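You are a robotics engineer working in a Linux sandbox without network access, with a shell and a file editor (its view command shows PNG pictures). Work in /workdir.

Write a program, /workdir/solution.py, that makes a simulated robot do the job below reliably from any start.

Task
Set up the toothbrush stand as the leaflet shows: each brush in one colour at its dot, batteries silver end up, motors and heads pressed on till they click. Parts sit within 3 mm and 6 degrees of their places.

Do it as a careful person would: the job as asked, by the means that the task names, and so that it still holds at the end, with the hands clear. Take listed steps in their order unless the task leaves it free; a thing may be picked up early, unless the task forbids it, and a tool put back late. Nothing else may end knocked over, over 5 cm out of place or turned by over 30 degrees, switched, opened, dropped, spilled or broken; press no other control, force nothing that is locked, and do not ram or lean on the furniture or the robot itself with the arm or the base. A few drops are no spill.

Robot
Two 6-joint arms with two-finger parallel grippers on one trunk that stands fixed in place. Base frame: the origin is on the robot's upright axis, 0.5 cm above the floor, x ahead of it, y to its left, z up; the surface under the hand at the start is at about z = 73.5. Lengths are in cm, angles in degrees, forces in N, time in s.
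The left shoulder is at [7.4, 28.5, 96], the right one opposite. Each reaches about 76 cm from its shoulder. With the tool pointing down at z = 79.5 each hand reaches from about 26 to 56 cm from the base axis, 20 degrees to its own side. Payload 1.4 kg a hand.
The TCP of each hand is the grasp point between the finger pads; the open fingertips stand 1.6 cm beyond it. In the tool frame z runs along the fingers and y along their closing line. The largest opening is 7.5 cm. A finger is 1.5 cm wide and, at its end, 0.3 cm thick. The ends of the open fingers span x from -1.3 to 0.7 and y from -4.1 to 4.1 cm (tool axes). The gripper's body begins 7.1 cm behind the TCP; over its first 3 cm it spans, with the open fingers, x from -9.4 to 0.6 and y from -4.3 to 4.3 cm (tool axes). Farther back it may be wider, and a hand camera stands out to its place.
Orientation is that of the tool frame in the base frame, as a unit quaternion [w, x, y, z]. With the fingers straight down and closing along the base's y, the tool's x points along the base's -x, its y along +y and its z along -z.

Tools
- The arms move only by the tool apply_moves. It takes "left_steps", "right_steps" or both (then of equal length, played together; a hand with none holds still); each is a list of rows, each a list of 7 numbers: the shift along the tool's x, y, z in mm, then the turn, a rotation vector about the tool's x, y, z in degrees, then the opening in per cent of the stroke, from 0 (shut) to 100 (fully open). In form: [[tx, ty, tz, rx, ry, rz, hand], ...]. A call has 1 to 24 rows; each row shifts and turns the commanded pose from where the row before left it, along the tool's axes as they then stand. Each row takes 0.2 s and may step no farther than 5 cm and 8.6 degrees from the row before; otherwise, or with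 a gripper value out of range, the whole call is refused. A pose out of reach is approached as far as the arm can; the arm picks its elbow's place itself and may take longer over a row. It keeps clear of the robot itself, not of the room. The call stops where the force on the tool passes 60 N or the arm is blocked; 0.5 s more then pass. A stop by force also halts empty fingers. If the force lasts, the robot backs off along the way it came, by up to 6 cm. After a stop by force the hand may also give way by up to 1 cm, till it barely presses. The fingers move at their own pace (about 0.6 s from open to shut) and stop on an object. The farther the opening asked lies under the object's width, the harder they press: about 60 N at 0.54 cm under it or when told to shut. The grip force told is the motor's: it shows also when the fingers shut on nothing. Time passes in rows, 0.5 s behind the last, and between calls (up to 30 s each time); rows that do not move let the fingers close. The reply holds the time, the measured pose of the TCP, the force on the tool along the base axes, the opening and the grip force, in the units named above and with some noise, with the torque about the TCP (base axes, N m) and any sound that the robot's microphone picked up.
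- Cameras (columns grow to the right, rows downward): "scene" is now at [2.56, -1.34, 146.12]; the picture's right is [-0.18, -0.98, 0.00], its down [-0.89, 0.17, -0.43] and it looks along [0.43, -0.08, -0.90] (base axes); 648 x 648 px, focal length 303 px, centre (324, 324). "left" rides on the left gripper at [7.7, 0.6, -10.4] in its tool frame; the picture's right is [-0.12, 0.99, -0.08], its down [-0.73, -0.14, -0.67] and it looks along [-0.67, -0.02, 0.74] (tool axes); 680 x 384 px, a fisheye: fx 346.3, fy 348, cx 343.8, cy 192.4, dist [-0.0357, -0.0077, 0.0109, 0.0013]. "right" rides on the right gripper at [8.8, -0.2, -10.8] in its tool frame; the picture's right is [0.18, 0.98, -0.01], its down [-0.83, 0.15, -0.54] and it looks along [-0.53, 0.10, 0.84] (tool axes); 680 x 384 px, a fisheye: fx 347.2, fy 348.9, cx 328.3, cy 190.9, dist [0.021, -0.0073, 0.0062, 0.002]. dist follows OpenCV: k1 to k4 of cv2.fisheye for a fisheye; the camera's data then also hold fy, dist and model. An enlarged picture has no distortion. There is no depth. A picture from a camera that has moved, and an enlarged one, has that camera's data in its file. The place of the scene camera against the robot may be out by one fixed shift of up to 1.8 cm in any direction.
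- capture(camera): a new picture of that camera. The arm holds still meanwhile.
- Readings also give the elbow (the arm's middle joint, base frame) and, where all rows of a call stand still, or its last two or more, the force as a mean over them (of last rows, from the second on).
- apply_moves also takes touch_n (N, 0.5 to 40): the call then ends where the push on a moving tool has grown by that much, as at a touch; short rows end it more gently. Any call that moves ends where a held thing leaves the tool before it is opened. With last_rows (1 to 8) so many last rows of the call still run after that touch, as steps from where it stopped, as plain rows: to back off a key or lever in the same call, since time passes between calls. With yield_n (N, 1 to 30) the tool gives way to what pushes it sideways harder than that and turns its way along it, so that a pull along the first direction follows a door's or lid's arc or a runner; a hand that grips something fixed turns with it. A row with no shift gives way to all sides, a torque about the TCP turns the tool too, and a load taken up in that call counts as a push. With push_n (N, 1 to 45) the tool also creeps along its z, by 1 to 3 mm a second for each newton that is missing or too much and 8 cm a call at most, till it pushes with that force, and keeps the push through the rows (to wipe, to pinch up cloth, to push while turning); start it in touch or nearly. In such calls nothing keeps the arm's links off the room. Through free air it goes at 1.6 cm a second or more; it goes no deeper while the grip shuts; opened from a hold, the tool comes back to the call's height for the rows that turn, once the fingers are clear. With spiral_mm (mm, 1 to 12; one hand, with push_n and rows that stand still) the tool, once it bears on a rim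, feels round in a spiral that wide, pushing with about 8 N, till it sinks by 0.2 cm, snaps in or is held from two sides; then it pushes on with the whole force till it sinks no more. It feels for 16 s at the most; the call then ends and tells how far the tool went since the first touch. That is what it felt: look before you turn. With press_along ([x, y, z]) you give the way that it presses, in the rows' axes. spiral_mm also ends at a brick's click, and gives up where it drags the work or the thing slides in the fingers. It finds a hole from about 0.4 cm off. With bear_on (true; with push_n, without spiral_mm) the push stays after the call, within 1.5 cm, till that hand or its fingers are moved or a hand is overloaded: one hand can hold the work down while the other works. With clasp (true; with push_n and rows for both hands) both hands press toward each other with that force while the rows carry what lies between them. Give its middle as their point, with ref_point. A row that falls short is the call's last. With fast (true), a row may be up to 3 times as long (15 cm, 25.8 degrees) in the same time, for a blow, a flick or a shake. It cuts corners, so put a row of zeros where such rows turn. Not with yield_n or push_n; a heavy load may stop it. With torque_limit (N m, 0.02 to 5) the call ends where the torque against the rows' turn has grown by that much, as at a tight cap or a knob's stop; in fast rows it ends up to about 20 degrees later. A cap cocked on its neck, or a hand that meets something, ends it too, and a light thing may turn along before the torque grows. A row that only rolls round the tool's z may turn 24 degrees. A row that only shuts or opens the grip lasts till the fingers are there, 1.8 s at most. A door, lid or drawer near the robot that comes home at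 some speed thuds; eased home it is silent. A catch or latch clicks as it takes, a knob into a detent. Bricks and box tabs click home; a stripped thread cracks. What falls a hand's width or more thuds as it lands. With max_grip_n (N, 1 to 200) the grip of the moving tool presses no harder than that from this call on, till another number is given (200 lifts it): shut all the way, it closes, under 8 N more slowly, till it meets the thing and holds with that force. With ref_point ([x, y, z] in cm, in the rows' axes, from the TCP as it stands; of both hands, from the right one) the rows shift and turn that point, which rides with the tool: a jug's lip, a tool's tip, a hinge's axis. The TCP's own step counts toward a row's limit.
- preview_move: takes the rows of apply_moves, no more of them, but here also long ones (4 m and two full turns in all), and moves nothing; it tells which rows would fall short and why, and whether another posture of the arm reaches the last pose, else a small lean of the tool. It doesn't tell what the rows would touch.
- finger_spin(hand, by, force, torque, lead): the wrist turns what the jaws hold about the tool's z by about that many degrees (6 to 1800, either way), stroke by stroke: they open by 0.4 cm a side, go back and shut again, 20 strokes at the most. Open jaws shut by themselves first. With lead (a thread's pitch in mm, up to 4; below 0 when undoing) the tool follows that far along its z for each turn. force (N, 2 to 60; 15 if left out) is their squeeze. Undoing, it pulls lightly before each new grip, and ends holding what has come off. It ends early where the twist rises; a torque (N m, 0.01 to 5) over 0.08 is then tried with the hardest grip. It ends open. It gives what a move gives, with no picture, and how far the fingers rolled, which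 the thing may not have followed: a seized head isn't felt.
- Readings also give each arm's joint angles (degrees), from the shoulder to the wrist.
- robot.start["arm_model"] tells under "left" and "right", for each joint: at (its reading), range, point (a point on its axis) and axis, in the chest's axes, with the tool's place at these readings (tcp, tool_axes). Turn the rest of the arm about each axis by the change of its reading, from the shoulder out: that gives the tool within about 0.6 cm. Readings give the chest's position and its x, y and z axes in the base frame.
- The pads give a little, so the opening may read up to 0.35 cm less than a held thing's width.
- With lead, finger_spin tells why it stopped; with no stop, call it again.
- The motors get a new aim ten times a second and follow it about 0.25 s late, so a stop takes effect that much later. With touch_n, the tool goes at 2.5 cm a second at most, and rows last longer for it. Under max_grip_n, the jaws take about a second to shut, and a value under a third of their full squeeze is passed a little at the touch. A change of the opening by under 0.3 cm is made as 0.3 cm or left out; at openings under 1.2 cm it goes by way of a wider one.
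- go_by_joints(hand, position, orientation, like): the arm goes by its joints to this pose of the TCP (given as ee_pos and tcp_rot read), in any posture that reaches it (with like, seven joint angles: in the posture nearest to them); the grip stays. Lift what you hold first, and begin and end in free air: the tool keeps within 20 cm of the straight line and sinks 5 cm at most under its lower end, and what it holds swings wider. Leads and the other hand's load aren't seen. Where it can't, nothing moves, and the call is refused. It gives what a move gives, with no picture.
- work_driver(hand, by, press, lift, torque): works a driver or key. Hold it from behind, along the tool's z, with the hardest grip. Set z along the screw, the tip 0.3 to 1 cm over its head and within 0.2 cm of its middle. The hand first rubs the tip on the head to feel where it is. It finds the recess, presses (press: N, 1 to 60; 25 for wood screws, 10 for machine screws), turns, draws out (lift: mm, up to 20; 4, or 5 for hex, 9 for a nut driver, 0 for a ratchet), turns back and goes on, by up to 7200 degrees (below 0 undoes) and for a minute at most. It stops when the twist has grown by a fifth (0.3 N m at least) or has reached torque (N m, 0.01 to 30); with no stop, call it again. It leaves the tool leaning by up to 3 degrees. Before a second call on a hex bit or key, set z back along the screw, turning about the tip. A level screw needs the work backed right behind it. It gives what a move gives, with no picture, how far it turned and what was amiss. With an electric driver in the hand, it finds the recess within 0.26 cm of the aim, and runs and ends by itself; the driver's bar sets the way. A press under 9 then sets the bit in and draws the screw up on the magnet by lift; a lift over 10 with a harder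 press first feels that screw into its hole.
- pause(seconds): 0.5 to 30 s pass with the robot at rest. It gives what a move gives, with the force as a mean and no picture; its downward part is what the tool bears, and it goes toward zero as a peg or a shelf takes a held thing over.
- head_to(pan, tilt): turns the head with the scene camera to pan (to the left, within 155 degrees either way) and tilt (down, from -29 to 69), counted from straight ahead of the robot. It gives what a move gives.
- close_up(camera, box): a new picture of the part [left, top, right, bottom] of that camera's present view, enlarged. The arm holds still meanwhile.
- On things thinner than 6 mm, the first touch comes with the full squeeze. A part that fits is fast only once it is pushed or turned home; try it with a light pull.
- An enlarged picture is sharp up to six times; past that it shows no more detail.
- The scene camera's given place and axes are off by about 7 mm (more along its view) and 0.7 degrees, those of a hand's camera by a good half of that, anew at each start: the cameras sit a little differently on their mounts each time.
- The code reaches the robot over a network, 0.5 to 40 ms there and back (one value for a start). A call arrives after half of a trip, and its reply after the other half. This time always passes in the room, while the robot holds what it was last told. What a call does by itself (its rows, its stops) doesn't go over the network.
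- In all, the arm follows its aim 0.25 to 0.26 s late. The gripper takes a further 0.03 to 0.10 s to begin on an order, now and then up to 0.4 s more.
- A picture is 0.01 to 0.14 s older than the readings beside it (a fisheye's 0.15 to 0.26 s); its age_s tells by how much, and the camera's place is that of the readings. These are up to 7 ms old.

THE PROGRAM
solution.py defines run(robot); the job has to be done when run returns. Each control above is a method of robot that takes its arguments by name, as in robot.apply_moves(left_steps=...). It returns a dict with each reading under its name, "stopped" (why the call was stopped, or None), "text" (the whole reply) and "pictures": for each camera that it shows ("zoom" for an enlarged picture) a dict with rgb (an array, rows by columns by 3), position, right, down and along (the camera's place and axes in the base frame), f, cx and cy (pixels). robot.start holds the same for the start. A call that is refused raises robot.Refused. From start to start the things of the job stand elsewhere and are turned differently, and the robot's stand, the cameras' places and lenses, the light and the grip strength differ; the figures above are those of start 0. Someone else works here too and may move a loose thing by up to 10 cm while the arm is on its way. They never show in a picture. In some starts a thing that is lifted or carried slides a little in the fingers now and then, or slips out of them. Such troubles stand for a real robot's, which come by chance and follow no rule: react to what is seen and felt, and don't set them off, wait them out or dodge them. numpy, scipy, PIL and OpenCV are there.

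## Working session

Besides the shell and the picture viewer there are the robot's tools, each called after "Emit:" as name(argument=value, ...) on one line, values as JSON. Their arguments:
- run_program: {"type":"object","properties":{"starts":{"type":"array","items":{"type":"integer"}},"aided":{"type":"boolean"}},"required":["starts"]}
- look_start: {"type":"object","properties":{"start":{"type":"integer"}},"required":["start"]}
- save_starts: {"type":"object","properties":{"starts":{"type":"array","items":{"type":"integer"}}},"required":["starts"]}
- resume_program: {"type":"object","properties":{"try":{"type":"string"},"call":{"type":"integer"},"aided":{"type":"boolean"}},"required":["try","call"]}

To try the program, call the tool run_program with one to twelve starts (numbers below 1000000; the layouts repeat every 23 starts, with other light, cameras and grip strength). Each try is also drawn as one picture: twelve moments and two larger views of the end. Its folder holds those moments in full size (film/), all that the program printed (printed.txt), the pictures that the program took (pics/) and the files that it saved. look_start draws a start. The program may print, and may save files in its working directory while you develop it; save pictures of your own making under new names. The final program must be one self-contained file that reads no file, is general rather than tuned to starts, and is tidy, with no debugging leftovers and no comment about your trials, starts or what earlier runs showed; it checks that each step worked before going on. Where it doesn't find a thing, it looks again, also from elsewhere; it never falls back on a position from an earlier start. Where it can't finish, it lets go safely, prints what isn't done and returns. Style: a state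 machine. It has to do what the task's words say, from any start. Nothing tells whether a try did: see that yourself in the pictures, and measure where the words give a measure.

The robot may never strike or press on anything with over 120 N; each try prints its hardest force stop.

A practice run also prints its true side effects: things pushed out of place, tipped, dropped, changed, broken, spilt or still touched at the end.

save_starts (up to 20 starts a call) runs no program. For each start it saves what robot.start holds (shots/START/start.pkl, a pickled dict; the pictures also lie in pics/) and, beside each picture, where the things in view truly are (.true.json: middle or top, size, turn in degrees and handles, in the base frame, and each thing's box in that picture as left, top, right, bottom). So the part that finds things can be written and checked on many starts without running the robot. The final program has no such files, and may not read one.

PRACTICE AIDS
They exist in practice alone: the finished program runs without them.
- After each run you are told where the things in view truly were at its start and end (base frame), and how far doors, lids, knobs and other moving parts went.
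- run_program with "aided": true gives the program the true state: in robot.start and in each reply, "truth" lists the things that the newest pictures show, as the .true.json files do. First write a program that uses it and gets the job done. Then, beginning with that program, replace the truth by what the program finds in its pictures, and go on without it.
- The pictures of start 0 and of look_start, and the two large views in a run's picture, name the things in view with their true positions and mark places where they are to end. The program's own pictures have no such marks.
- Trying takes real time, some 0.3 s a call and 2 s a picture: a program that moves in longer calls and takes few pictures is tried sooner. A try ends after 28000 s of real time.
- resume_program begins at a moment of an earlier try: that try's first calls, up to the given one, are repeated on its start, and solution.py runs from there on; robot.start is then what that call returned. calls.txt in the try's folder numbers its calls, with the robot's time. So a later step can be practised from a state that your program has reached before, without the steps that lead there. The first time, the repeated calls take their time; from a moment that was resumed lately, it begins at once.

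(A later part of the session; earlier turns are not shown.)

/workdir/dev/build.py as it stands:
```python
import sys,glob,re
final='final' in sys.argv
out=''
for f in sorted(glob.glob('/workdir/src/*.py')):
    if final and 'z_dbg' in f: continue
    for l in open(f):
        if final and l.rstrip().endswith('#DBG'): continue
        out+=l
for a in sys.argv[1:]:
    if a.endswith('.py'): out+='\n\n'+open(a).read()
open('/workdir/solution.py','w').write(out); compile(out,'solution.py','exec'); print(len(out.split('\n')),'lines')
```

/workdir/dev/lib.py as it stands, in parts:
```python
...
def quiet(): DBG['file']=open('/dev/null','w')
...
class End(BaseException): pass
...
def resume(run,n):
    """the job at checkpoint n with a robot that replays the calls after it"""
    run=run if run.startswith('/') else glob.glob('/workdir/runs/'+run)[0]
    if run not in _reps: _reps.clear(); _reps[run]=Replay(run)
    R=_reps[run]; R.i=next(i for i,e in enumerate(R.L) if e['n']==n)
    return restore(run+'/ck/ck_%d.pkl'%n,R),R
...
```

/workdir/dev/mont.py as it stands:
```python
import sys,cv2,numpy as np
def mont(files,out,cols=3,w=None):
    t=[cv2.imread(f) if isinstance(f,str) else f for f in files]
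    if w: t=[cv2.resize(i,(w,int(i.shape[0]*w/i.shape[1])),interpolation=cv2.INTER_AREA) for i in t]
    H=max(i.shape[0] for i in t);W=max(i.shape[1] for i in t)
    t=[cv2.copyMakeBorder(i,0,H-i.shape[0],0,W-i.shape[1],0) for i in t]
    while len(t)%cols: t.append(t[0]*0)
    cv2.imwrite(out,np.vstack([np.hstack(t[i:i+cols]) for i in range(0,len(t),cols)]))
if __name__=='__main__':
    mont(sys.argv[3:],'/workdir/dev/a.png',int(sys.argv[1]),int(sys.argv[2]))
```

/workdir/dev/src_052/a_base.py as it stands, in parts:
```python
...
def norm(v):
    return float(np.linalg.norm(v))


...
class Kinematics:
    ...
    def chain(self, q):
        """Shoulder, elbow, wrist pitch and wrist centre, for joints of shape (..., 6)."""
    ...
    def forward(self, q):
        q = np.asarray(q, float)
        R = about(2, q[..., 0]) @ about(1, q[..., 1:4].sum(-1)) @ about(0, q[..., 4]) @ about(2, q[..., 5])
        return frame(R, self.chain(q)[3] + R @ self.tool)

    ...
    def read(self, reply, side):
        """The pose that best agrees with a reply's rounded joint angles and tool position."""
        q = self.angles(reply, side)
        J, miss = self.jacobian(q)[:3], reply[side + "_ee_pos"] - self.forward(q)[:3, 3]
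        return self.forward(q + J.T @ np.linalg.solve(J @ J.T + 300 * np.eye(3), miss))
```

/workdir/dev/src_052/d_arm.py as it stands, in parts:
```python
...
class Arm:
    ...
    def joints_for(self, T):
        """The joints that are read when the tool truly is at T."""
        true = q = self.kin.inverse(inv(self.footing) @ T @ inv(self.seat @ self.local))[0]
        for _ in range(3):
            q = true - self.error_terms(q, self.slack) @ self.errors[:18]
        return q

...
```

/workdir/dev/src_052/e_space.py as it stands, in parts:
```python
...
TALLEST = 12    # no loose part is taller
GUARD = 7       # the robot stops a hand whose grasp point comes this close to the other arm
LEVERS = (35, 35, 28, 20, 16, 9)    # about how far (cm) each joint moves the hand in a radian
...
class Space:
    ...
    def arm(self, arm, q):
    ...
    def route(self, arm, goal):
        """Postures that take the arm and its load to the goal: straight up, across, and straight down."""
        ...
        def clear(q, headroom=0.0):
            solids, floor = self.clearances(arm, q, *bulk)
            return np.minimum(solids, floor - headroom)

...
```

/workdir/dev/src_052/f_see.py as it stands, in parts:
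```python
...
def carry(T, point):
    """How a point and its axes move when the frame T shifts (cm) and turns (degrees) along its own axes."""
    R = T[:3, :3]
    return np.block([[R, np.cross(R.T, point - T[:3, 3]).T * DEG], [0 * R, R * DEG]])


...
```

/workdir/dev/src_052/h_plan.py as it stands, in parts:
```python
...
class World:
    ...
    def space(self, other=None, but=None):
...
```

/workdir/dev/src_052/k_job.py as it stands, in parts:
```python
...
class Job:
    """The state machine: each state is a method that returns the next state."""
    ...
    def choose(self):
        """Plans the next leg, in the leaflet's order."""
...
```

```bash
cd /workdir && cat dev/t122.py; python3 dev/t122.py 2>&1 | tail -30; cat dev/t121.py
```

```text
exec(open('/workdir/dev/lib.py').read())
quiet()
def segdist(a,b,c,d):
    s=np.linspace(0,1,41)[:,None]; P=a+s*(b-a); Q=c+s*(d-c); D=np.linalg.norm(P[:,None]-Q,axis=2); i,j=np.unravel_index(D.argmin(),D.shape); return D.min(),i/40,j/40
def segs(arm,q):
    sh,el,pi,wr=arm.kin.chain(q); T=arm.kin.forward(q)
    return dict(upper=(sh,el),fore=(el,pi),wr=(pi,wr),hand=(wr,T[:3,3]),cam=((T@arm.mount)[:3,3],)*2,yaw=(arm.yaw_motor(q),)*2)
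EV=[]
for run in sorted(glob.glob('/workdir/runs/0[345]*')):
    if not os.path.exists(run+'/log.txt') or not os.path.exists(run+'/rec.pkl'): continue
    ev=re.findall(r'\[(\d+)\] REPLY None \[.(left|right) hand out of reach.*?row (\d+): the arm would meet the other',open(run+'/log.txt').read())
    if not ev: continue
    L={e['n']:e for e in records(run)}
    try: job=restore(sorted(glob.glob(run+'/ck/ck_*.pkl'))[0])
    except Exception as e: continue
    for n,side,row in ev[:6]:
        if int(n) not in L: continue
        r=L[int(n)]['r']; a=job.arms[side=='right']; b=a.other
        qa,qb=(x.kin.inverse(read_pose(r,x.side))[0] for x in (a,b))
        A,B=segs(a,qa),segs(b,qb)
        D=sorted((segdist(*A[i],*B[j]),i,j) for i in A for j in B)
        sp=Space(60,job.world.walls); sp.solids=[]; sp.arm(b,qb); C,R=a.balls(qa[None],r[side+'_opening'])
        EV.append((run,int(n),side,qa,qb))
        print(run[-13:],n,side,'row',row,'mine %.1f'%sp.distances(C[0],R+6).min().__add__(6),' | '.join('%s%.1f-%s%.1f %.1f'%(i,d[1],j,d[2],d[0]) for d,i,j in D[:4]))
pickle.dump(EV,open('/workdir/dev/ev.pkl','wb'))
/034_start132 908 right row 14 mine -0.3 cam0.0-yaw0.0 5.6 | cam0.0-wr0.8 11.2 | cam0.0-hand0.0 11.3 | hand0.8-yaw0.0 11.9
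/034_start132 913 right row 1 mine 0.5 cam0.0-yaw0.0 6.3 | hand0.9-yaw0.0 11.7 | cam0.0-wr0.7 11.9 | cam0.0-hand0.0 12.1
036_start1003 1158 right row 5 mine 0.1 yaw0.0-upper0.9 9.9 | yaw0.0-fore0.0 10.1 | cam0.0-fore0.4 13.8 | hand0.1-upper0.9 15.4
043_start1025 578 left row 5 mine 1.6 wr0.0-fore0.1 11.5 | fore1.0-fore0.1 11.5 | wr0.0-upper1.0 11.7 | fore1.0-upper1.0 11.7
046_start1035 941 left row 21 mine 3.4 hand1.0-fore0.9 12.7 | hand1.0-wr0.0 12.8 | yaw0.0-fore0.3 14.7 | hand1.0-hand0.0 15.2
050_start1047 430 right row 7 mine 3.6 hand1.0-fore0.6 13.7 | hand1.0-wr0.0 17.6 | hand1.0-upper0.7 17.9 | hand1.0-hand0.0 20.9
050_start1049 1136 right row 3 mine 3.7 hand1.0-fore0.3 11.2 | hand1.0-upper1.0 13.7 | hand1.0-wr0.1 20.7 | hand1.0-hand0.0 21.7
050_start1049 1141 right row 1 mine 3.6 hand1.0-fore0.2 11.4 | hand1.0-upper1.0 13.0 | hand1.0-hand0.1 21.2 | hand1.0-wr0.8 21.3
050_start1049 1153 right row 3 mine 3.5 hand1.0-fore0.3 11.0 | hand1.0-upper1.0 13.7 | hand1.0-wr0.1 20.2 | hand1.0-hand0.0 21.4
050_start1049 1165 right row 3 mine 3.8 hand1.0-fore0.3 11.5 | hand1.0-upper1.0 14.0 | hand1.0-wr0.1 20.6 | hand1.0-hand0.0 21.6
050_start1049 1176 right row 24 mine 3.4 hand1.0-fore0.3 11.0 | hand1.0-upper1.0 13.6 | hand1.0-wr0.0 20.5 | hand1.0-hand0.0 21.8
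050_start1058 940 left row 21 mine 3.5 hand1.0-fore0.9 13.0 | hand1.0-wr0.0 13.0 | yaw0.0-fore0.3 14.3 | hand1.0-hand0.0 15.4
050_start1058 970 left row 14 mine 3.4 hand1.0-fore0.9 12.9 | hand1.0-wr0.0 13.0 | yaw0.0-fore0.3 14.9 | hand1.0-hand0.0 15.7
050_start1098 621 right row 21 mine 3.2 hand1.0-fore0.3 13.1 | hand1.0-upper1.0 14.7 | hand1.0-cam0.0 20.5 | yaw0.0-fore0.0 20.8
050_start1098 624 left row 1 mine -0.5 fore0.3-hand1.0 13.1 | upper1.0-hand1.0 14.8 | cam0.0-hand1.0 20.4 | fore0.0-yaw0.0 20.8
050_start1098 627 left row 1 mine -0.5 fore0.3-hand1.0 13.1 | upper1.0-hand1.0 14.8 | cam0.0-hand1.0 20.4 | fore0.0-yaw0.0 20.8
050_start1098 630 left row 1 mine -0.5 fore0.3-hand1.0 13.1 | upper1.0-hand1.0 14.8 | cam0.0-hand1.0 20.4 | fore0.0-yaw0.0 20.8
050_start1098 633 left row 1 mine -0.5 fore0.3-hand1.0 13.1 | upper1.0-hand1.0 14.8 | cam0.0-hand1.0 20.4 | fore0.0-yaw0.0 20.8
050_start1098 636 left row 1 mine -0.5 fore0.3-hand1.0 13.1 | upper1.0-hand1.0 14.8 | cam0.0-hand1.0 20.4 | fore0.0-yaw0.0 20.8
051_start1098 621 right row 21 mine 3.2 hand1.0-fore0.3 13.0 | hand1.0-upper1.0 14.6 | hand1.0-cam0.0 20.5 | yaw0.0-fore0.0 20.8
052_start1066 920 left row 24 mine 3.1 hand0.9-fore0.7 14.5 | yaw0.0-fore0.2 14.9 | hand1.0-wr0.1 15.8 | yaw0.0-upper1.0 16.0
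052_start1066 931 left row 24 mine 3.1 hand1.0-fore0.8 14.4 | yaw0.0-fore0.2 14.9 | hand1.0-wr0.1 15.6 | yaw0.0-upper1.0 16.2
052_start1066 942 left row 24 mine 3.3 hand1.0-fore0.8 14.4 | yaw0.0-fore0.2 15.1 | hand1.0-wr0.1 15.7 | yaw0.0-upper1.0 16.3
import os
os.environ['OMP_NUM_THREADS']=os.environ['OPENBLAS_NUM_THREADS']='1'
exec(open('/workdir/dev/lib.py').read())
quiet()
# replan every CHOOSE->APPROACH of the runs, and compare with what was planned then
for run in sorted(glob.glob('/workdir/runs/'+sys.argv[1])):
    same=0; t=time.time()
    for n,name,side,cost,g,skew in re.findall(r'\[(\d+)\] leg (.*) (left|right) cost (\S+) g (\S+) \S+ skew (\S+)',open(run+'/log.txt').read()):
        if len(sys.argv)>2 and sys.argv[2] not in name: continue
        job=restore(run+'/ck/ck_%s.pkl'%n)
        if job.state.name!='CHOOSE': continue
        s=job.choose(); leg=job.leg
        if s.name not in('APPROACH','CARRY'): print(run[-9:],n,name,s); continue
        g2=math.atan2(-leg.grasp[2,0],-leg.grasp[2,2])/DEG
        if abs(leg.cost-float(cost))>1 or abs(g2-float(g))>11 or leg.arm.side!=side or abs(leg.skew-float(skew))>.05:
            print(run[-9:],n,name,side,cost,g,skew,'->',leg.part,leg.arm.side,'%.1f %.0f %.2f'%(leg.cost,g2,leg.skew),'fold %.0f'%((leg.arm.joints_for(leg.start)[2]-leg.arm.kin.bend)/DEG),flush=True)
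        else: same+=1
    print(run[-9:],'same',same,'%.0fs'%(time.time()-t),flush=True)
```

```bash
cd /workdir && cat src/z_dbg.py | head -130; cat dev/lib.py; ls runs/052_start1066/ck | wc -l; grep -n -B3 -A8 "meet the other" runs/052_start1066/log.txt | cut -c1-260 | head -80
```

```text
import pickle, time, resource
np.set_printoptions(precision=2, suppress=True, linewidth=200)
DBG = dict(n=0, file=None, t0=time.time())


def log(*a):
    if DBG['file'] is None:
        DBG['file'] = open('log.txt', 'w')
    print('[%d]' % DBG['n'], *[('%.2f' % x if isinstance(x, float) else x) for x in a], file=DBG['file'], flush=True)


class Recorder:
    def __init__(s, robot):
        s.r, s.start, s.Refused = robot, robot.start, robot.Refused
        s.f = None if getattr(robot, '__dict__', {}).get('replay') else open('rec.pkl', 'wb')
        DBG['rec'] = s
        s.rec('start', {}, robot.start)

    def rec(s, name, k, r):
        if s.f:
            d = None if r is None else dict(r, pictures={c: {a: b for a, b in p.items() if a != 'rgb'} for c, p in r['pictures'].items()})
            pickle.dump(dict(n=DBG['n'], name=name, k=k, r=d), s.f); s.f.flush()

    def __getattr__(s, name):
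        def call(**k):
            DBG['n'] += 1
            try: r = getattr(s.r, name)(**k)
            except s.Refused as e:
                log('REFUSED', name, str(e)[:200]); s.rec(name, k, None); raise
            s.rec(name, k, r)
            extra = [l for l in r['text'].split('\n') if l and not l.startswith(('left_', 'right_', 'time_s', 'chest', 'head pan')) and 'joints allow' not in l and 'stops so far' not in l]
            if name not in ('capture', 'close_up') and (extra or r['stopped']): log('REPLY', r['stopped'], extra)
            return r
        return call


class JobPickler(pickle.Pickler):
    def persistent_id(s, o):
        if isinstance(o, Recorder): return 'robot'
        if s.light and isinstance(o, np.ndarray) and o.dtype == np.uint8: return o.shape
        if isinstance(o, Kind): return o.name.upper()
        if isinstance(o, type) and globals().get(o.__name__) is o and o.__name__ not in ('Rotation', 'ConvexHull'): return o.__name__

    def reducer_override(s, o):
        if isinstance(o, View):
            d = dict(o.__dict__, levels={}, glimpses={}, drawn=None, paints=None, open=None, dark=None)
            return (object.__new__, (type(o),), d)
        if type(o).__name__ in globals() and globals()[type(o).__name__] is type(o):
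            return (object.__new__, (type(o),), dict(o.__dict__))
        return NotImplemented


class JobUnpickler(pickle.Unpickler):
    def persistent_load(s, k):
        return np.zeros(k, np.uint8) if isinstance(k, tuple) else s.robot if k == 'robot' else globals()[k]


def checkpoint(job, last=False):
    import os
    os.makedirs('ck', exist_ok=True)
    name = 'job.pkl' if last else 'ck/ck_%d.pkl' % DBG['n']
    if last or not os.path.exists(name):
        with open(name, 'wb') as f:
            p = JobPickler(f, 4); p.light = not last; p.dump(job)


def restore(path, robot=None):
    with open(path, 'rb') as f:
        u = JobUnpickler(f); u.robot = robot
        job = u.load()
    w = job.world
    if w and not isinstance(w.leaflet, list): w.leaflet = [] if w.leaflet is None else [Body([Hull(corners(0.004, 1, LEAFLET_SLANT), "white")], w.leaflet @ frame(about(1, LEAFLET_LEAN)), 45)]
    if w and not isinstance(w.walls, Walls):
        w.walls = job.swept_walls(bearing(w.leaflet[0].pose[:3, 0]) + np.radians([-14, 0, 14]) if w.leaflet else np.arange(-45, 46, 15) * DEG)
        for s in w.leaflet: w.walls.widen(s.point(corners(0, 1, LEAFLET_SLANT)), FAR)
        if len(w.marks): w.walls.widen(np.c_[w.marks, w.marks[:, 0]], HAND_ROOM)
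    return job


RESUME = None
STOP = None


def show(views, bodies, others):
    for view in views: show1(view, bodies, others)


def show1(view, bodies, others):
    import os
    os.makedirs('ov', exist_ok=True)
    im = view.__dict__.get('drawn')
    if im is None: im = view.rgb[:, :, ::-1].copy()
    for b in bodies:
        o = Outline(view, b, [x for x in (*bodies, *others) if x is not b], 7)
        for u in view.project(o.P): cv2.circle(im, tuple(int(x) for x in np.round(u * 16)), 18, (255, 0, 255) if len(bodies) == 1 else (0, 255, 255), -1, cv2.LINE_AA, 4)
    view.drawn = im
    cv2.imwrite('ov/%d.jpg' % view.__dict__.get('n', DBG['n']), im)


def snap(arm, picture):
    d = norm((arm.reading @ arm.mount)[:3, 3] - picture['position'])
    if d > 0.04: log('moved before picture', d)
    job = DBG.get('job')
    if job and job.world and not job.views:
        with open('ck/v_%d.pkl' % DBG['n'], 'wb') as f:
            p = JobPickler(f, 4); p.light = True; p.dump(job)


def trace(job):
    DBG['job'] = job
    t = max(a.reply['time_s'] for a in job.arms)
    if job.world and not job.views: checkpoint(job)
    if STOP and STOP(job): raise Halt()


class Halt(BaseException): pass


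def debug_run(robot):
    import traceback
    robot = Recorder(robot)
    job = restore(RESUME, robot) if RESUME else Job(robot)
    if RESUME: DBG['n'] = int(RESUME.split('ck_')[1].split('.')[0])
    try: job.run()
    except Halt: log('HALT')
    except Exception: log(traceback.format_exc()); print(traceback.format_exc()[-400:])
import pickle,json,glob,sys,time,os
for _f in sorted(glob.glob('/workdir/src/*.py')): exec(compile(open(_f).read(),_f,'exec'))
sys.path.insert(0,'/workdir/dev')
from mont import mont
DBG['file']=sys.stdout
def quiet(): DBG['file']=open('/dev/null','w')
def draw(view,bodies,others=(),z=1,col=(0,255,255),sp=5):
    im=cv2.resize(view.rgb[:,:,::-1],None,fx=z,fy=z,interpolation=cv2.INTER_CUBIC).copy()
    for b in bodies:
        o=Outline(view,b,[x for x in (*bodies,*others) if x is not b],sp)
        for u in view.project(o.P): cv2.circle(im,tuple(int(x) for x in np.round(((u+.5)*z-.5)*16)),12,col,-1,cv2.LINE_AA,4)
    return im
def records(run):
    out=[]
    with open(run+'/rec.pkl','rb') as f:
        while True:
            try: out.append(pickle.load(f))
            except EOFError: break
    fs=sorted((f for f in glob.glob(run+'/pics/*.png') if not os.path.basename(f).startswith('000_')),key=lambda f:int(os.path.basename(f).split('_')[0]))
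    es=[e for e in out[1:] if e['r'] and e['r']['pictures']]
    for e,f in zip(es,fs[len(fs)-len(es):]): e['file']=f
    return out
class End(BaseException): pass
class Replay:
    class Refused(Exception): pass
    def __init__(s,run):
        s.replay=True; s.run=run; s.L=records(run); s.i=0; s.start=s.full(s.L[0])
    def full(s,e):
        r=dict(e['r']); r['pictures']={c:dict(p,rgb=cv2.imread(e.get('file') or '%s/pics/000_%s.png'%(s.run,c))[:,:,::-1].copy()) for c,p in r['pictures'].items()}; return r
    def __getattr__(s,name):
        def call(**k):
            s.i+=1
            if s.i>=len(s.L) or s.L[s.i]['name']!=name: raise End(s.i,name)
            if s.L[s.i]['r'] is None: raise s.Refused()
            return s.full(s.L[s.i])
        return call
def truth(start):
    T={}
    for c in('scene','left','right'):
        for t in json.load(open(f'/workdir/shots/{start if os.path.exists(f"/workdir/shots/{start}") else start%23}/pics/000_{c}.true.json'))['things']:
            if 'centre' in t: T[t['name']+(str([round(c) for c in t['centre'][:2]]) if t['name']=='battery' else '')]=t
    return T
def shape_ba(items,build,par,names,iters=3,reach=2,prior=None):
    """items: (view, body, others, info); frees each body's pose and the named parameters"""
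    for it in range(iters):
        base=build(par); pert=[build({**par,n:par[n]+1e-5}) for n in names]
        H=np.eye(len(names))*4.0; g=np.zeros(len(names)); keep=[]; res=[]
        for v,b,oth,info in items:
            b.shapes=base
            o=Outline(v,b,oth,4.0,1.3)
            if len(o.P)<10: continue
            step=4.0*v.pixel_size(b.point(b.shapes[0].middle))
            off,pw=o.match(1,reach); pk=range(len(off)),(pw**2/(1+(off/(.4*reach))**2)**1.5).argmax(1); off,pw=off[pk],pw[pk]; G=o.gradient(); P0=b.edges(v.eye,step)[0]
            cols=[]
            for s in pert:
                P1=Body(s,b.pose,b.scale).edges(v.eye,step)[0]
                cols.append(((P1-P0)[o.index]*G).sum(1)/1e-5 if P1.shape==P0.shape and np.abs(P1-P0).max()<1e-3 else None)
            if any(c is None for c in cols): continue
            A=np.array(cols).T; J=np.c_[G,np.cross(o.P-b.pose[:3,3],G)]
            w=pw/(1+(off/(0.4*reach))**2)**1.5
            Hi=np.linalg.inv((J.T*w)@J+info); C=(A.T*w)@J
            H+=(A.T*w)@A-C@Hi@C.T; g+=(A.T*w)@off-C@Hi@((J.T*w)@off)
            keep.append((b,Hi,J,w,off,A)); res.append(off[pw>.3])
        d=np.linalg.solve(H,g)
        for n,x in zip(names,d): par[n]+=x
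        for b,Hi,J,w,off,A in keep: b.pose=nudged(b.pose,Hi@((J.T*w)@(off-A@d)))
    sd=np.sqrt(np.diag(np.linalg.inv(H)))
    print(len(keep),'med res %.2f'%np.median(np.abs(np.concatenate(res))),' '.join('%s=%.3f(%.3f)'%(n,par[n],s) for n,s in zip(names,sd)))
    base=build(par)
    for v,b,_,_ in items: b.shapes=base
View.open=None
def true_parts(start):
    out=[]
    for n,t in truth(start).items():
        for k in (HANDLE,BATTERY,MOTOR,HEAD,TUBE,BEAKER):
            if k.name in t['name']:
                c='black' if k is BATTERY else t['name'].split()[0]
                out.append((k,c,np.array(t['centre']),t['yaw'],t['tilt']))
    return out
View.dark=None
_recs={}
def at(run,n):
    """the job at the picture call n, and the view of that call"""
    run=run if run.startswith('/') else glob.glob('/workdir/runs/'+run)[0]
    if run not in _recs: _recs[run]={e['n']:e for e in records(run)}
    job=restore(run+'/ck/v_%d.pkl'%n); e=_recs[run][n]
    arm=job.arms[e['k']['camera']=='right']
    pic=dict(list(e['r']['pictures'].values())[0],rgb=cv2.imread(e['file'])[:,:,::-1].copy())
    v=HandView(pic,arm); v.n=n
    if job.leg: v.focus=job.leg.part.middle
    return job,v
def show(*a): pass
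def tile(ims,cols,w):
    ims=[cv2.resize(i,(w,w*i.shape[0]//i.shape[1]),interpolation=cv2.INTER_AREA) for i in ims]; h=max(i.shape[0] for i in ims)
    ims=[np.pad(i,((0,h-i.shape[0]),(0,0),(0,0))) for i in ims]; ims+=[ims[0]*0]*(-len(ims)%cols)
    cv2.imwrite('/workdir/dev/a.png',np.vstack([np.hstack(ims[i:i+cols]) for i in range(0,len(ims),cols)]))
U=np.repeat([1,DEG],3)
def moves(run,job,side):
    """(n, aim joints, read joints, reply) for each move of an arm"""
    arm=job.arms[side=='right']; aim=arm.aim; out=[]
    for e in records(run):
        if not e['r']: continue
        if e['name']=='go_by_joints' and e['k']['hand']==side:
            w,x,y,z=e['k']['orientation']; aim=frame(Rotation.from_quat([x,y,z,w]).as_matrix(),e['k']['position'])
        elif e['name']=='apply_moves' and side+'_steps' in e['k']:
            for r in e['k'][side+'_steps']: aim=aim@frame(rot(np.radians(r[3:6])),np.array(r[:3])/10)
        else: continue
        out.append((e['n'],arm.kin.inverse(aim)[0],arm.kin.inverse(read_pose(e['r'],side))[0],e['r']))
    return out
def read_pose(reply, side):
    w, x, y, z = reply[side + "_tcp_rot"]
    return frame(Rotation.from_quat([x, y, z, w]).as_matrix(), reply[side + "_ee_pos"])
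def history(run,pat=''):
    last={}
    for e in records(run if run.startswith('/') else glob.glob('/workdir/runs/'+run)[0]):
        for t in (e['r'] or {}).get('truth') or []:
            if 'centre' not in t or pat not in t['name']: continue
            v=np.r_[t['centre'],t['tilt']/20,t['yaw']/20 if t['name'].endswith(('stand','head','tube')) else 0]
            if not any(np.abs(v-o).max()<.15 for o in last.setdefault(t['name'],[])[-(6 if t['name']=='battery' else 1):]):
                last[t['name']].append(v); print(e['n'],t['name'],t['centre'],t['yaw'],t['tilt'],t['foot_top_z'])

def true_at(run,n,name):
    run=run if run.startswith('/') else glob.glob('/workdir/runs/'+run)[0]
    if run not in _recs: _recs[run]={e['n']:e for e in records(run)}
    return [t for t in _recs[run][n]['r']['truth'] if re.search(name,t['name']) and 'centre' in t]
import re
_reps={}
def resume(run,n):
    """the job at checkpoint n with a robot that replays the calls after it"""
    run=run if run.startswith('/') else glob.glob('/workdir/runs/'+run)[0]
    if run not in _reps: _reps.clear(); _reps[run]=Replay(run)
    R=_reps[run]; R.i=next(i for i,e in enumerate(R.L) if e['n']==n)
    return restore(run+'/ck/ck_%d.pkl'%n,R),R
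def true_near(R,name):
    for e in R.L[R.i::-1]:
        for t in (e['r'] or {}).get('truth') or []:
            if t['name'].endswith(name) and 'centre' in t: return t
422
1005-[914] closed 1.37 1.37 18.40
1006-[915] == CARRY tube t=1350 real=1647 MB=234/274
1007-[919] stand right 251 268 [ 0.1  -0.29 -0.03 -0.06  0.59 -0.43] 
1008:[920] REPLY None ['left hand out of reach, approached as far as the arm can: row 24 (row 24: the arm would meet the other arm; short by 1.1 cm and 2.0 degrees)']
1009-[920] astray [-1.45  1.66 -1.62 -1.37 -2.06 -3.44] [0. 0. 0. 0. 0. 0.] [-1.6  7.7 -5.2]
1010-[920] TROUBLE the arm fell short
1011-[920] == RECOVER tube t=1364 real=1661 MB=234/274
1012-[925] == CHOOSE tube t=1372 real=1669 MB=234/274
1013-[925] leg tube right cost 4.10 g 45.39 0.30 skew 0.00 4 [ 37.34 -13.15  75.91]
1014-[925] == CARRY tube t=1372 real=1669 MB=234/274
1015-[930] stand right 212 223 [-0.04  0.14  0.06 -0.12 -0.08  0.3 ] 
1016:[931] REPLY None ['left hand out of reach, approached as far as the arm can: row 24 (row 24: the arm would meet the other arm; short by 0.9 cm and 2.0 degrees)']
1017-[931] astray [-1.36  1.6  -1.39 -1.39 -2.16 -3.25] [0. 0. 0. 0. 0. 0.] [-1.1  5.8 -3.6]
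1018-[931] TROUBLE the arm fell short
1019-[931] == RECOVER tube t=1388 real=1686 MB=234/274
1020-[936] == CHOOSE tube t=1396 real=1696 MB=234/274
1021-[936] leg tube right cost 5.90 g 45.39 0.30 skew 0.00 4 [ 37.34 -13.15  75.91]
1022-[936] == CARRY tube t=1396 real=1699 MB=234/274
1023-[941] stand right 234 250 [ 0.04  0.   -0.02  0.16  0.05 -0.09] 
1024:[942] REPLY None ['left hand out of reach, approached as far as the arm can: row 24 (row 24: the arm would meet the other arm; short by 0.7 cm and 1.0 degrees)']
1025-[942] astray [-1.3   2.03 -1.81 -1.12 -2.27 -3.14] [0. 0. 0. 0. 0. 0.] [-1.4  5.4 -3.4]
1026-[942] TROUBLE the arm fell short
1027-[942] == RECOVER tube t=1416 real=1718 MB=234/274
1028-[947] == CHOOSE tube t=1423 real=1725 MB=234/274
1029-[947] leg tube right cost 6.44 g 45.39 0.30 skew 0.00 None [ 40.  -22.   74.4]
1030-[947] == CARRY tube t=1423 real=1729 MB=234/274
1031-[956] watch 2 1.00 0.96 32.00
1032-[958] held tube [0.57 0.73 0.77] [ 0.34 -0.24  0.27  1.35  0.06 -0.37]
```

```bash
cd /workdir && cat src/d_arm.py
```

```text
# -------------------------------------------------------------------- arms

FULL_OPENING = 7.5
CLICKS = {"click", "snap"}
REST = (26, 32, 97, -80, 15)    # x, y, z, course and lean of the left hand; the right one mirrors it
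STIFFNESS = np.array([80, 80, 80, 12, 10, 10]) * 100.0    # N cm per radian
FRICTION = np.array([0.55, 1.0, 0.7, 0.6, 0.75, 0.65]) * DEG
# The errors of an arm, six to a row: joint offsets, sag, play, the tool's seat, the arm's footing.
ERROR_MEAN = np.ravel([[0, 0.28, -0.18, 0.5, 0, 0], [0.03, 0.08, 0.27, 0.56, 0.09, 0.07],
                       [-0.18, -0.06, -0.02, -0.06, -0.09, -0.06], [0.1, 0, 0, 0, 0, 0], [0, 0, 0, 0, -1, 0]])
ERROR_SIZE = np.ravel([[0.4, 0.3, 0.45, 2.2, 2.0, 2.5], [0.03, 0.1, 0.15, 0.3, 0.07, 0.06],
                       [0.03] * 6, [0.06, 0.06, 0.08, 0.2, 0.2, 0.2], [0.45, 0.35, 0.2, 0.35, 0.35, 0.05]])


class Trouble(Exception):
    """A step didn't go as it should."""


class Arm:
    """One arm with its gripper and camera. Poses are true ones unless they are called read or aimed."""

    def __init__(self, robot, side):
        self.robot, self.side, self.reply = robot, side, robot.start
        self.outward = 1 if side == "left" else -1
        self.kin = Kinematics(robot.start["arm_model"][side], np.array(robot.start["chest position"]))
        self.ends = self.kin.low.copy(), self.kin.high.copy()
        self.reading = self.aim = self.kin.read(robot.start, side)
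        self.lens = robot.start["pictures"][side]
        self.mount = inv(self.reading) @ camera_pose(self.lens)
        self.mount_fix = np.eye(4)
        self.set_errors(ERROR_MEAN)
        self.lag = np.array([-FRICTION, FRICTION])
        self.breakaway = np.full((2, 6), 1.2 * DEG)
        self.slack = np.zeros(6)
        self.gap = FULL_OPENING
        self.held = self.hold = self.other = self.trail = None
        self.heard, self.adrift = set(), True
        self.rest = self.side_posture(*REST)

    def side_posture(self, x, y, z, course, lean):
        return self.kin.inverse(frame(leaning(self.outward * course * DEG, lean * DEG), [x, self.outward * y, z]))[0]

    # From the motors' readings to where the arm is, and back.

    def error_terms(self, q, slack):
        """What each joint error adds to each joint, for read joints (..., 6) and the way that they last turned."""
        shoulder, elbow, pitch, wrist = self.kin.chain(q)
        hand = (self.kin.forward(q) @ [-4.4, 0, -9, 1])[..., :3]
        plane = about(2, q[..., 0]) @ about(1, q[..., 1:4].sum(-1))
        masses = [((shoulder + elbow) / 2, 1.3), ((elbow + pitch) / 2, 1.0), ((pitch + 3 * wrist) / 4, 0.85), (hand, 0.7)]
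        terms = np.zeros(q.shape + (18,))
        terms[..., :6] = np.eye(6)
        for i, at in enumerate((shoulder, elbow, pitch, wrist)):
            moment = sum(0.098 * m * np.cross(UP, p - at) for p, m in masses[i:])
            terms[..., i + 1, 6 + i] = (moment * plane[..., 0 if i == 3 else 1]).sum(-1)
        terms[..., 3, 10], terms[..., 4, 11] = np.tanh(terms[..., 3, 8] / 0.08), np.tanh(terms[..., 4, 9] / 0.08)
        terms[..., 12:] = np.eye(6) * slack
        return terms * DEG

    def model(self, q, slack):
        return self.footing @ self.kin.forward(q + self.error_terms(q, slack) @ self.errors[:18]) @ self.seat

    def joints_for(self, T):
        """The joints that are read when the tool truly is at T."""
        true = q = self.kin.inverse(inv(self.footing) @ T @ inv(self.seat @ self.local))[0]
        for _ in range(3):
            q = true - self.error_terms(q, self.slack) @ self.errors[:18]
        return q

    def set_errors(self, errors):
        self.errors, self.local = errors, np.eye(4)
        self.seat = frame(rot(errors[21:24] * DEG), errors[18:21])
        self.footing = frame(rot(errors[27:] * DEG), self.kin.base + errors[24:27]) @ frame(p=-self.kin.base)
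        offset = self.error_terms(self.joints, 0.0) @ errors[:18]
        self.kin.low, self.kin.high = self.ends[0] + np.maximum(offset, 0), self.ends[1] + np.minimum(offset, 0)

    def relocate(self, pose):
        """Takes a pose that was seen as the tool's true one, and reckons on from there."""
        self.local = inv(self.model(self.joints, self.slack)) @ pose
        if self.held:
            self.held.pose = pose @ self.hold

    @property
    def joints(self):
        return self.kin.inverse(self.reading)[0]

    @property
    def strain(self):
        return self.kin.inverse(self.aim)[0] - self.joints

    @property
    def pose(self):
        return self.model(self.joints, self.slack) @ self.local

    @property
    def posture(self):
        return self.kin.inverse(self.pose)[0]

    @property
    def opening(self):
        return self.reply[self.side + "_opening"]

    @property
    def empty(self):
        return self.opening < 0.15

    @property
    def bulk(self):
        """The opening that the hand needs room for, and the points of its load in the tool's axes."""
        return (self.opening, apply(self.hold, self.held.skin())) if self.held else (max(self.gap, self.opening), None)

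    @property
    def heard_click(self):
        return bool(self.heard & CLICKS)

    @property
    def force(self):
        return np.array(self.reply.get(self.side + "_mean force", self.reply[self.side + "_wrist_force"]))

    # Moves.

    def note(self, reply):
        """Takes in a move's reply. Where the robot cut the move short, its aim is no longer the one that was sent."""
        self.reply, self.reading = reply, self.kin.read(reply, self.side)
        self.heard.update(re.findall(r"\w+", " ".join(re.findall(r"^heard:(.*)", reply["text"], re.M))))
        if self.held:
            self.held.pose = self.pose @ self.hold
        if reply["stopped"]:
            for arm in (self, self.other):
                arm.reading = arm.aim = arm.kin.read(reply, arm.side)
                arm.adrift = True
            raise Trouble(reply["stopped"])
        pressed = -self.kin.jacobian(self.joints)[:3].T @ self.force / STIFFNESS * (self.force[2] > 8)
        pressed = np.clip(self.strain, np.minimum(pressed, 0), np.maximum(pressed, 0))
        astray = (np.abs(self.strain - pressed) > np.radians([5, 6, 7, 7, 7, 7]) + 0.006 * max(self.force[2], 0)).any()
        if "out of reach" in reply["text"] or astray:
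            log('astray', self.strain / DEG, pressed / DEG, self.force)  #DBG
            self.aim, self.adrift = self.kin.forward(self.joints + pressed), True
            raise Trouble("the arm fell short")

    def play(self, aims, still=2, **options):
        """Aims the motors at each set of joints in turn, a row apiece, and then rests for some rows."""
        rows, aim, hand = [], self.aim, 100 * self.gap / FULL_OPENING
        self.trail = np.array([self.kin.inverse(aim)[0], *aims])
        for q in aims:
            goal = self.kin.forward(np.clip(q, self.ends[0] + [0, 0, 2 * DEG, 0, 0, 0], self.ends[1]))
            d = difference(goal, aim)
            for left in range(max(1, math.ceil(max(norm(d[:3]) / 4.9, norm(d[3:]) / (8.5 * DEG)))), 0, -1):
                step = inv(aim) @ between(aim, goal, 1 / left)
                rows.append([*(step[:3, 3] * 10), *(rotvec(step[:3, :3]) / DEG), hand])
                aim = aim @ step
            aim = goal
        rows += [[0, 0, 0, 0, 0, 0, hand]] * still
        for i in range(0, len(rows), 24):
            for row in np.array(rows[i:i + 24]):
                self.aim = self.aim @ frame(rot(row[3:6] * DEG), row[:3] / 10)
            steps = {self.side + "_steps": np.array(rows[i:i + 24], float).tolist()}
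            self.note(self.robot.apply_moves(**steps, **options))

    def retrace(self):
        """Goes back a little along the way of a move that was cut short."""
        here = np.linalg.norm(self.trail - self.joints, axis=1).argmin()
        self.play(self.trail[here::-1][1:8] if here else self.trail[:1])

    def give(self, q, point):
        """How far the aim has to run ahead of each joint, for each newton that a point of the tool presses down with."""
        return -self.kin.jacobian(q, point)[2] / STIFFNESS

    def lead(self, way):
        """How far the aim has to run ahead of joints that turn this way, to overcome their friction."""
        return np.where(way > 0, self.lag[1], self.lag[0])

    def learn_lag(self, travel):
        """Takes the lag of the joints that have just come far enough to show it."""
        for j in np.flatnonzero(np.abs(travel) > 1.2 * DEG):
            lag = self.lag[int(travel[j] > 0)]
            bounds = sorted(np.sign(travel[j]) * FRICTION[j] * np.array([-0.3, 2.2]))
            lag[j] += 0.4 * (np.clip(self.strain[j], *bounds) - lag[j])

    def follow(self, postures, pace=1.0, still=2, **options):
        """Goes through true postures, easing in and out, with the aim running ahead of the friction.
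        There may be a pace for the way to each of them."""
        pace = np.repeat(np.broadcast_to(pace, len(postures)), 8)[1:]
        bends = np.vstack([self.joints, self.joints_for(self.kin.forward(np.array(postures)))])
        path = np.vstack([np.linspace(a, b, 8) for a, b in zip(bends, bends[1:])])
        T = self.kin.forward(path)
        shift = np.linalg.norm(np.diff(T[:, :3, 3], axis=0), axis=1)
        turn = np.linalg.norm(np.diff(T[:, :3, :3], axis=0), axis=(1, 2)) / math.sqrt(2)
        effort = np.r_[0, np.cumsum(np.maximum(shift / 3.5, turn / (7 * DEG)) / pace + 1e-9)]
        count = math.ceil(effort[-1] + 2.4)
        speed = np.minimum(np.minimum(np.arange(1, count + 1) / 2.5, np.arange(count, 0, -1) / 4.5), 1)
        ticks = np.r_[0, np.cumsum(speed)] / speed.sum() * effort[-1]
        q = np.stack([np.interp(ticks, effort, path[:, j]) for j in range(6)], 1)
        q[1:] = self.kin.bent(q[1:], (7 + 11 * pace.max() ** 2) * DEG)
        aims, ahead, run = [], self.strain, np.zeros(6)
        for before, after in zip(q, q[1:]):
            step = after - before
            run = np.where(step * run < 0, step, run + step)
            ahead = np.where(np.abs(run) > 0.08 * DEG, self.lead(run), ahead)
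            aims.append(after + ahead)
        self.slack = np.where(np.abs(run) > 0.3 * DEG, np.sign(run), self.slack)
        self.play(aims, still, **options)
        if still > 2:
            self.learn_lag(run)

    def line(self, T, pace=1.0, still=2, **options):
        start = self.pose
        count = math.ceil(norm(T[:3, 3] - start[:3, 3]) / 1.5 + 1e-6)
        poses = np.array([between(start, T, (i + 1) / count) for i in range(count)])
        self.follow(self.kin.inverse(poses)[0], pace, still, **options)

    def pulse(self, steps):
        """Turns joints by small steps. A joint that is eased along sticks and jumps; a short pulse moves it finely."""
        start, ways = self.joints, ((steps > 0).astype(int), range(6))
        rest = start + self.lag.mean(0)
        kick = np.sign(steps) * (self.breakaway[ways] + np.minimum(np.abs(steps), 0.6 * DEG))
        self.play([rest + steps + kick, rest + steps], 0)
        got = self.joints - start
        short = np.clip(np.sign(steps) * (steps - got), -0.3 * DEG, 0.3 * DEG)
        self.breakaway[ways] = np.clip(self.breakaway[ways] + 0.8 * short, 0.3 * DEG, 2.8 * DEG)
        self.slack = np.where(np.abs(got) > 0.15 * DEG, np.sign(got), self.slack)
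        if not steps[2] and 0.25 * DEG < abs(got[2]):       # the elbow has crept, so its aim is off centre
            self.lag[:, 2] -= np.sign(got[2]) * 0.25 * DEG

    def landing(self, point, target):
        """For a point of the tool that a turn of the shoulder takes to the target's height: that turn,
        by how much the point then misses the target, and how each joint moves its landing place."""
        at = apply(self.pose, point)
        J = self.kin.jacobian(self.posture, at)[:3]
        turn = (target[2] - at[2]) / J[2, 1]
        return turn, (at + turn * J[:, 1] - target)[:2], J[:2] - np.outer(J[:2, 1], J[2] / J[2, 1])

    def poise(self, point, target, within):
        """Trims the arm until the shoulder alone would take a point of the tool onto the target."""
        for attempt in range(8):
            _, miss, effect = self.landing(point, target)
            if norm(miss) < within and (attempt or np.abs(self.strain - self.lag.mean(0)).max() < 0.5 * DEG):
                break
            used, steps = [3 if norm(effect[:, 3]) > 8 else 2, 4], np.zeros(6)
            steps[used] = np.clip(np.linalg.lstsq(effect[:, used], -miss, rcond=0.05)[0], -1.2 * DEG, 1.2 * DEG)
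            self.pulse(steps * (np.abs(steps) * np.linalg.norm(effect, axis=0) > 0.5 * within))
        log('poise', attempt, used if attempt else '', self.landing(point, target)[1], apply(self.pose, point)[2] - target[2], 'fold', (self.joints[2] - self.kin.bend) / DEG)  #DBG

    def dip(self, point, target, within=0.2):
        """Takes a point of the tool to the target's height by the shoulder alone, which makes for a true arc.
        Tells whether it got there."""
        def short():
            return abs(apply(self.pose, point)[2] - target[2])

        for _ in range(4):
            if short() < within:
                break
            turn, shoulder = np.clip(self.landing(point, target)[0], -6 * DEG, 6 * DEG), np.eye(6)[1]
            lead = max(self.lead(turn)[1], self.strain[1], key=lambda ahead: ahead * turn)
            start, before = self.joints, short()
            rest = start + np.where(shoulder, lead, self.lag.mean(0))
            self.slack = np.where(shoulder, np.sign(turn), self.slack)
            self.play([rest + s * turn * shoulder for s in np.linspace(0, 1, 2 + int(abs(turn) / (0.5 * DEG)))], 1)
            log('dipped', apply(self.pose, point) - target, self.strain[1] / DEG, (self.joints - start)[1:4] / DEG)  #DBG
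            if abs(self.joints[1] - start[1]) > 0.25 * DEG and abs(short() - before) < 0.05:
                break   # the point bears on something, and the wrist gives way
        return short() < within

    def grip(self, gap, squeeze=None):
        """Opens or shuts the fingers to a gap in cm."""
        self.gap = float(np.clip(gap, 0, FULL_OPENING))
        q = self.joints  #DBG
        self.play([], 2, **({} if squeeze is None else {"max_grip_n": squeeze}))
        if np.abs(self.joints - q).max() > 0.1 * DEG: log('creep', gap, (self.joints - q) / DEG, self.strain / DEG)  #DBG

    def anchor(self):
        """Gives the robot the aim outright, so that the rows from here on start from a known pose."""
        if self.kin.angles(self.reply, self.side)[2] < self.kin.bend:   # the elbow has gone over to the wrong side
            self.aim = self.kin.forward(self.kin.bent(self.joints, 26 * DEG))
        x, y, z, w = Rotation.from_matrix(self.aim[:3, :3]).as_quat().tolist()
        try:
            self.note(self.robot.go_by_joints(hand=self.side, position=self.aim[:3, 3].tolist(), orientation=[w, x, y, z],
                                              like=self.kin.as_read(self.kin.inverse(self.aim)[0])))
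            self.adrift = False
        except self.robot.Refused:
            log('anchor refused')  #DBG
            self.adrift = True

    # Pictures.

    def sees(self, T, point):
        """Whether a point lies inside the camera's picture, for any number of poses of the tool."""
        view = View(self.lens, self.mount_fix @ self.mount)
        return view.inside(view.project((inv(T) @ np.r_[point, 1])[..., :3]), 6)

    def look(self, point=None, size=None):
        """The camera's whole view, or an enlarged one that spans size (cm) around the point that matters."""
        if size is None:
            picture = self.robot.capture(camera=self.side)["pictures"][self.side]
            self.reading = camera_pose(picture) @ inv(self.mount)
        else:
            whole = View(self.lens, self.pose @ self.mount_fix @ self.mount)
            half = int(np.clip(size / 2 / whole.pixel_size(point), 56, whole.size.min() / 2))
            u, v = np.clip(whole.project(point), half, whole.size - half).astype(int).tolist()
            box = [u - half, v - half, u + half, v + half]
            picture = self.robot.close_up(camera=self.side, box=box)["pictures"]["zoom"]
        snap(self, picture)  #DBG
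        return HandView(picture, self, point)

    def body(self, pose=None):
        """The arm as a camera sees it."""
        pose = self.pose if pose is None else pose
        q = self.kin.inverse(pose)[0]
        shoulder, elbow, pitch, wrist = self.kin.chain(q)
        ends = [(self.kin.base - 5 * UP, shoulder, 6), (shoulder, elbow, 5), (elbow, pitch, 5),
                (pitch, apply(pose, [-4.4, 0, -12]), 4), (wrist, self.yaw_motor(q), 4.2)]
        links = [rod(apply(inv(pose), a), apply(inv(pose), b), r) for a, b, r in ends]
        return Body(finger_shapes(self.opening) + palm_shapes(self.opening) + links, pose)

    def yaw_motor(self, q):
        return self.kin.chain(q)[3] - 6.0 * (about(2, q[..., 0]) @ about(1, q[..., 1:4].sum(-1)))[..., 0]

    def balls(self, q, opening, load=None):
        """Centres (n, m, 3) and radii (m) of balls that fill the arm in true postures q, with a load's points."""
        hand = np.vstack([hand_balls(opening), np.r_[self.mount[:3, 3] + [0.5, 0, -0.9], 2.1]])
        if load is not None:
            hand = np.vstack([hand, np.c_[load, np.zeros(len(load))]])
        shoulder, elbow, pitch, _ = self.kin.chain(q)
        links = [self.yaw_motor(q), (shoulder + 2 * elbow) / 3] + [elbow + s * (pitch - elbow) for s in np.linspace(0, 1, 5)]
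        centres = np.concatenate([apply_each(self.kin.forward(q), hand[:, :3]), np.stack(links, 1)], 1)
        return centres, np.r_[hand[:, 3], np.full(len(links), 4.3)]


class HandView(View):
    """A picture from a hand, with the state of the arm that took it."""

    def __init__(self, picture, arm, focus=None):
        self.arm, self.joints, self.slack, self.own, self.focus = arm, arm.joints, arm.slack, arm.body(), focus
        self.mount = inv(arm.reading) @ camera_pose(picture)
        super().__init__(picture, arm.pose @ self.in_tool)
        self.robot = [*TRUNK, arm.other.body()]
        self.error = 0.04      # how well (cm) it is placed against the spot on the stand that it looks at
        self.n = DBG['n']  #DBG

    @property
    def in_tool(self):
        return self.arm.mount_fix @ self.mount

    @property
    def tool(self):
        return self.pose @ inv(self.in_tool)

    @property
    def screens(self):
        self.own.pose = self.tool
        return [self.own, *self.robot]

    def remodel(self):
        self.pose = self.arm.model(self.joints, self.slack) @ self.in_tool
```

```bash
cd /workdir && cat > dev/t124.py <<'EOF'
import os
os.environ['OMP_NUM_THREADS']=os.environ['OPENBLAS_NUM_THREADS']='1'
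exec(open('/workdir/dev/lib.py').read())
quiet()
# watcher choice and way for two guards
LAST=[]
def log(*a):
    if a[0]=='watch': LAST.append(a[2:])
def pdist(p,a,b):
    s=np.clip((p-a)@(b-a)/norm(b-a)**2,0,1); return np.linalg.norm(p-a-s[...,None]*(b-a),axis=-1)
orig=Job.post_watch
def pw(self,arm,probes,screens,postures=()):
    global GUARD
    out=[]
    for g in (7,8.5):
        GUARD=g; info=[]
        def travel(arm,goals,space=None):
            for k,goal in enumerate(goals[:6]):
                path=space.route(arm,goal)
                if path is not None:
                    q=np.linspace(np.vstack([arm.posture,path[:-1]]),path,20).reshape(-1,6)
                    P=arm.kin.forward(arm.joints_for(arm.kin.forward(q)))[:,:3,3]
                    sh,el,pi,wr=arm.other.kin.chain(arm.other.joints)
                    info.append((k,min(pdist(P,el,pi).min(),pdist(P,sh,el).min()))); return False
            info.append((-1,0)); return False
        self.travel=travel; LAST.clear(); orig(self,arm,probes,screens,postures); del self.travel
        out.append((info[0],LAST[0] if LAST else (0,0,0)))
    GUARD=7
    a,b=out
    if a[0][1]<16 or a[0][0]!=b[0][0] or np.abs(np.subtract(a[1],b[1])).max()>.01:
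        print(RUN[-9:],N,self.leg.part,' | '.join('goal %d near %.1f seen %.2f across %.2f away %.0f'%(*o[0],*o[1]) for o in out),flush=True)
    raise End()
Job.post_watch=pw
for RUN in sorted(glob.glob('/workdir/runs/'+sys.argv[1])):
    ns=re.findall(r'\[(\d+)\] == CARRY',open(RUN+'/log.txt').read())
    for N in map(int,ns):
        job,R=resume(RUN,N)
        try:
            if job.state.name=='CHOOSE': job.choose()
            job.carry()
        except End as e:
            if e.args: print('end',N,e.args)
        except Trouble as e: print('trouble',N,e)
    print(RUN[-9:],len(ns),flush=True)
EOF
(timeout 560 python3 dev/t124.py '052_start106[3-6]' > /tmp/a.txt 2>&1 &  timeout 560 python3 dev/t124.py '052_start10[56][9012]' > /tmp/b.txt 2>&1; wait); cat /tmp/a.txt /tmp/b.txt
```

```text
start1063 18
start1064 638 green motor goal 0 near 25.5 seen 0.75 across 0.86 away 32 | goal 0 near 28.3 seen 0.75 across 0.86 away 42
start1064 695 blue head goal 0 near 24.3 seen 1.00 across 0.98 away 32 | goal 0 near 33.2 seen 1.00 across 0.97 away 32
start1064 17
start1065 515 red motor goal 0 near 29.3 seen 0.75 across 0.75 away 24 | goal 0 near 17.8 seen 0.75 across 0.39 away 32
start1065 699 blue head goal 0 near 22.6 seen 1.00 across 0.83 away 32 | goal 0 near 32.1 seen 1.00 across 0.57 away 32
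start1065 20
start1066 602 green motor goal 0 near 15.9 seen 1.00 across 0.99 away 24 | goal 0 near 15.9 seen 1.00 across 0.99 away 24
start1066 915 tube goal 0 near 14.0 seen 1.00 across 0.86 away 32 | goal 0 near 17.1 seen 1.00 across 0.86 away 32
start1066 925 tube goal 0 near 14.0 seen 1.00 across 0.86 away 32 | goal 0 near 17.0 seen 1.00 across 0.86 away 32
start1066 936 tube goal 0 near 14.0 seen 1.00 across 0.86 away 32 | goal 0 near 17.0 seen 1.00 across 0.86 away 32
start1066 22
start1059 18
start1060 23
start1061 631 green motor goal 0 near 29.7 seen 0.75 across 0.90 away 24 | goal 0 near 28.5 seen 0.62 across 0.99 away 32
start1061 738 blue head goal 0 near 25.1 seen 1.00 across 0.97 away 32 | goal 0 near 26.7 seen 1.00 across 0.92 away 32
start1061 22
start1062 750 red head goal 0 near 21.1 seen 1.00 across 0.91 away 32 | goal 0 near 23.4 seen 1.00 across 0.66 away 32
start1062 20
```

```bash
cd /workdir && sed -i 's/for g in (7,8.5)/for g in (7,8)/' dev/t124.py && (timeout 560 python3 dev/t124.py '052_start106[3-6]' > /tmp/a.txt 2>&1 &  timeout 560 python3 dev/t124.py '052_start10[56][9012]' > /tmp/b.txt 2>&1; wait); cat /tmp/a.txt /tmp/b.txt
```

```text
start1063 18
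start1064 638 green motor goal 0 near 25.5 seen 0.75 across 0.86 away 32 | goal 0 near 28.3 seen 0.75 across 0.86 away 42
start1064 17
start1065 699 blue head goal 0 near 22.6 seen 1.00 across 0.83 away 32 | goal 0 near 32.1 seen 1.00 across 0.57 away 32
start1065 20
start1066 602 green motor goal 0 near 15.9 seen 1.00 across 0.99 away 24 | goal 0 near 15.9 seen 1.00 across 0.99 away 24
start1066 915 tube goal 0 near 14.0 seen 1.00 across 0.86 away 32 | goal 0 near 17.1 seen 1.00 across 0.86 away 32
start1066 925 tube goal 0 near 14.0 seen 1.00 across 0.86 away 32 | goal 0 near 17.0 seen 1.00 across 0.86 away 32
start1066 936 tube goal 0 near 14.0 seen 1.00 across 0.86 away 32 | goal 0 near 17.0 seen 1.00 across 0.86 away 32
start1066 22
start1059 18
start1060 23
start1061 631 green motor goal 0 near 29.7 seen 0.75 across 0.90 away 24 | goal 0 near 28.5 seen 0.62 across 0.99 away 32
start1061 22
start1062 750 red head goal 0 near 21.1 seen 1.00 across 0.91 away 32 | goal 0 near 23.4 seen 1.00 across 0.66 away 32
start1062 20
```

```bash
cd /workdir && sed -i 's/^GUARD = 7  /GUARD = 8  /' src/e_space.py && grep -n "^GUARD" src/e_space.py && python3 dev/build.py && df -h /workdir | tail -1 && du -sh runs
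```

```text
7:GUARD = 8       # the robot stops a hand whose grasp point comes this close to the other arm
3112 lines
/dev/vda        252G   21G   61G  25% /
18G	runs
```

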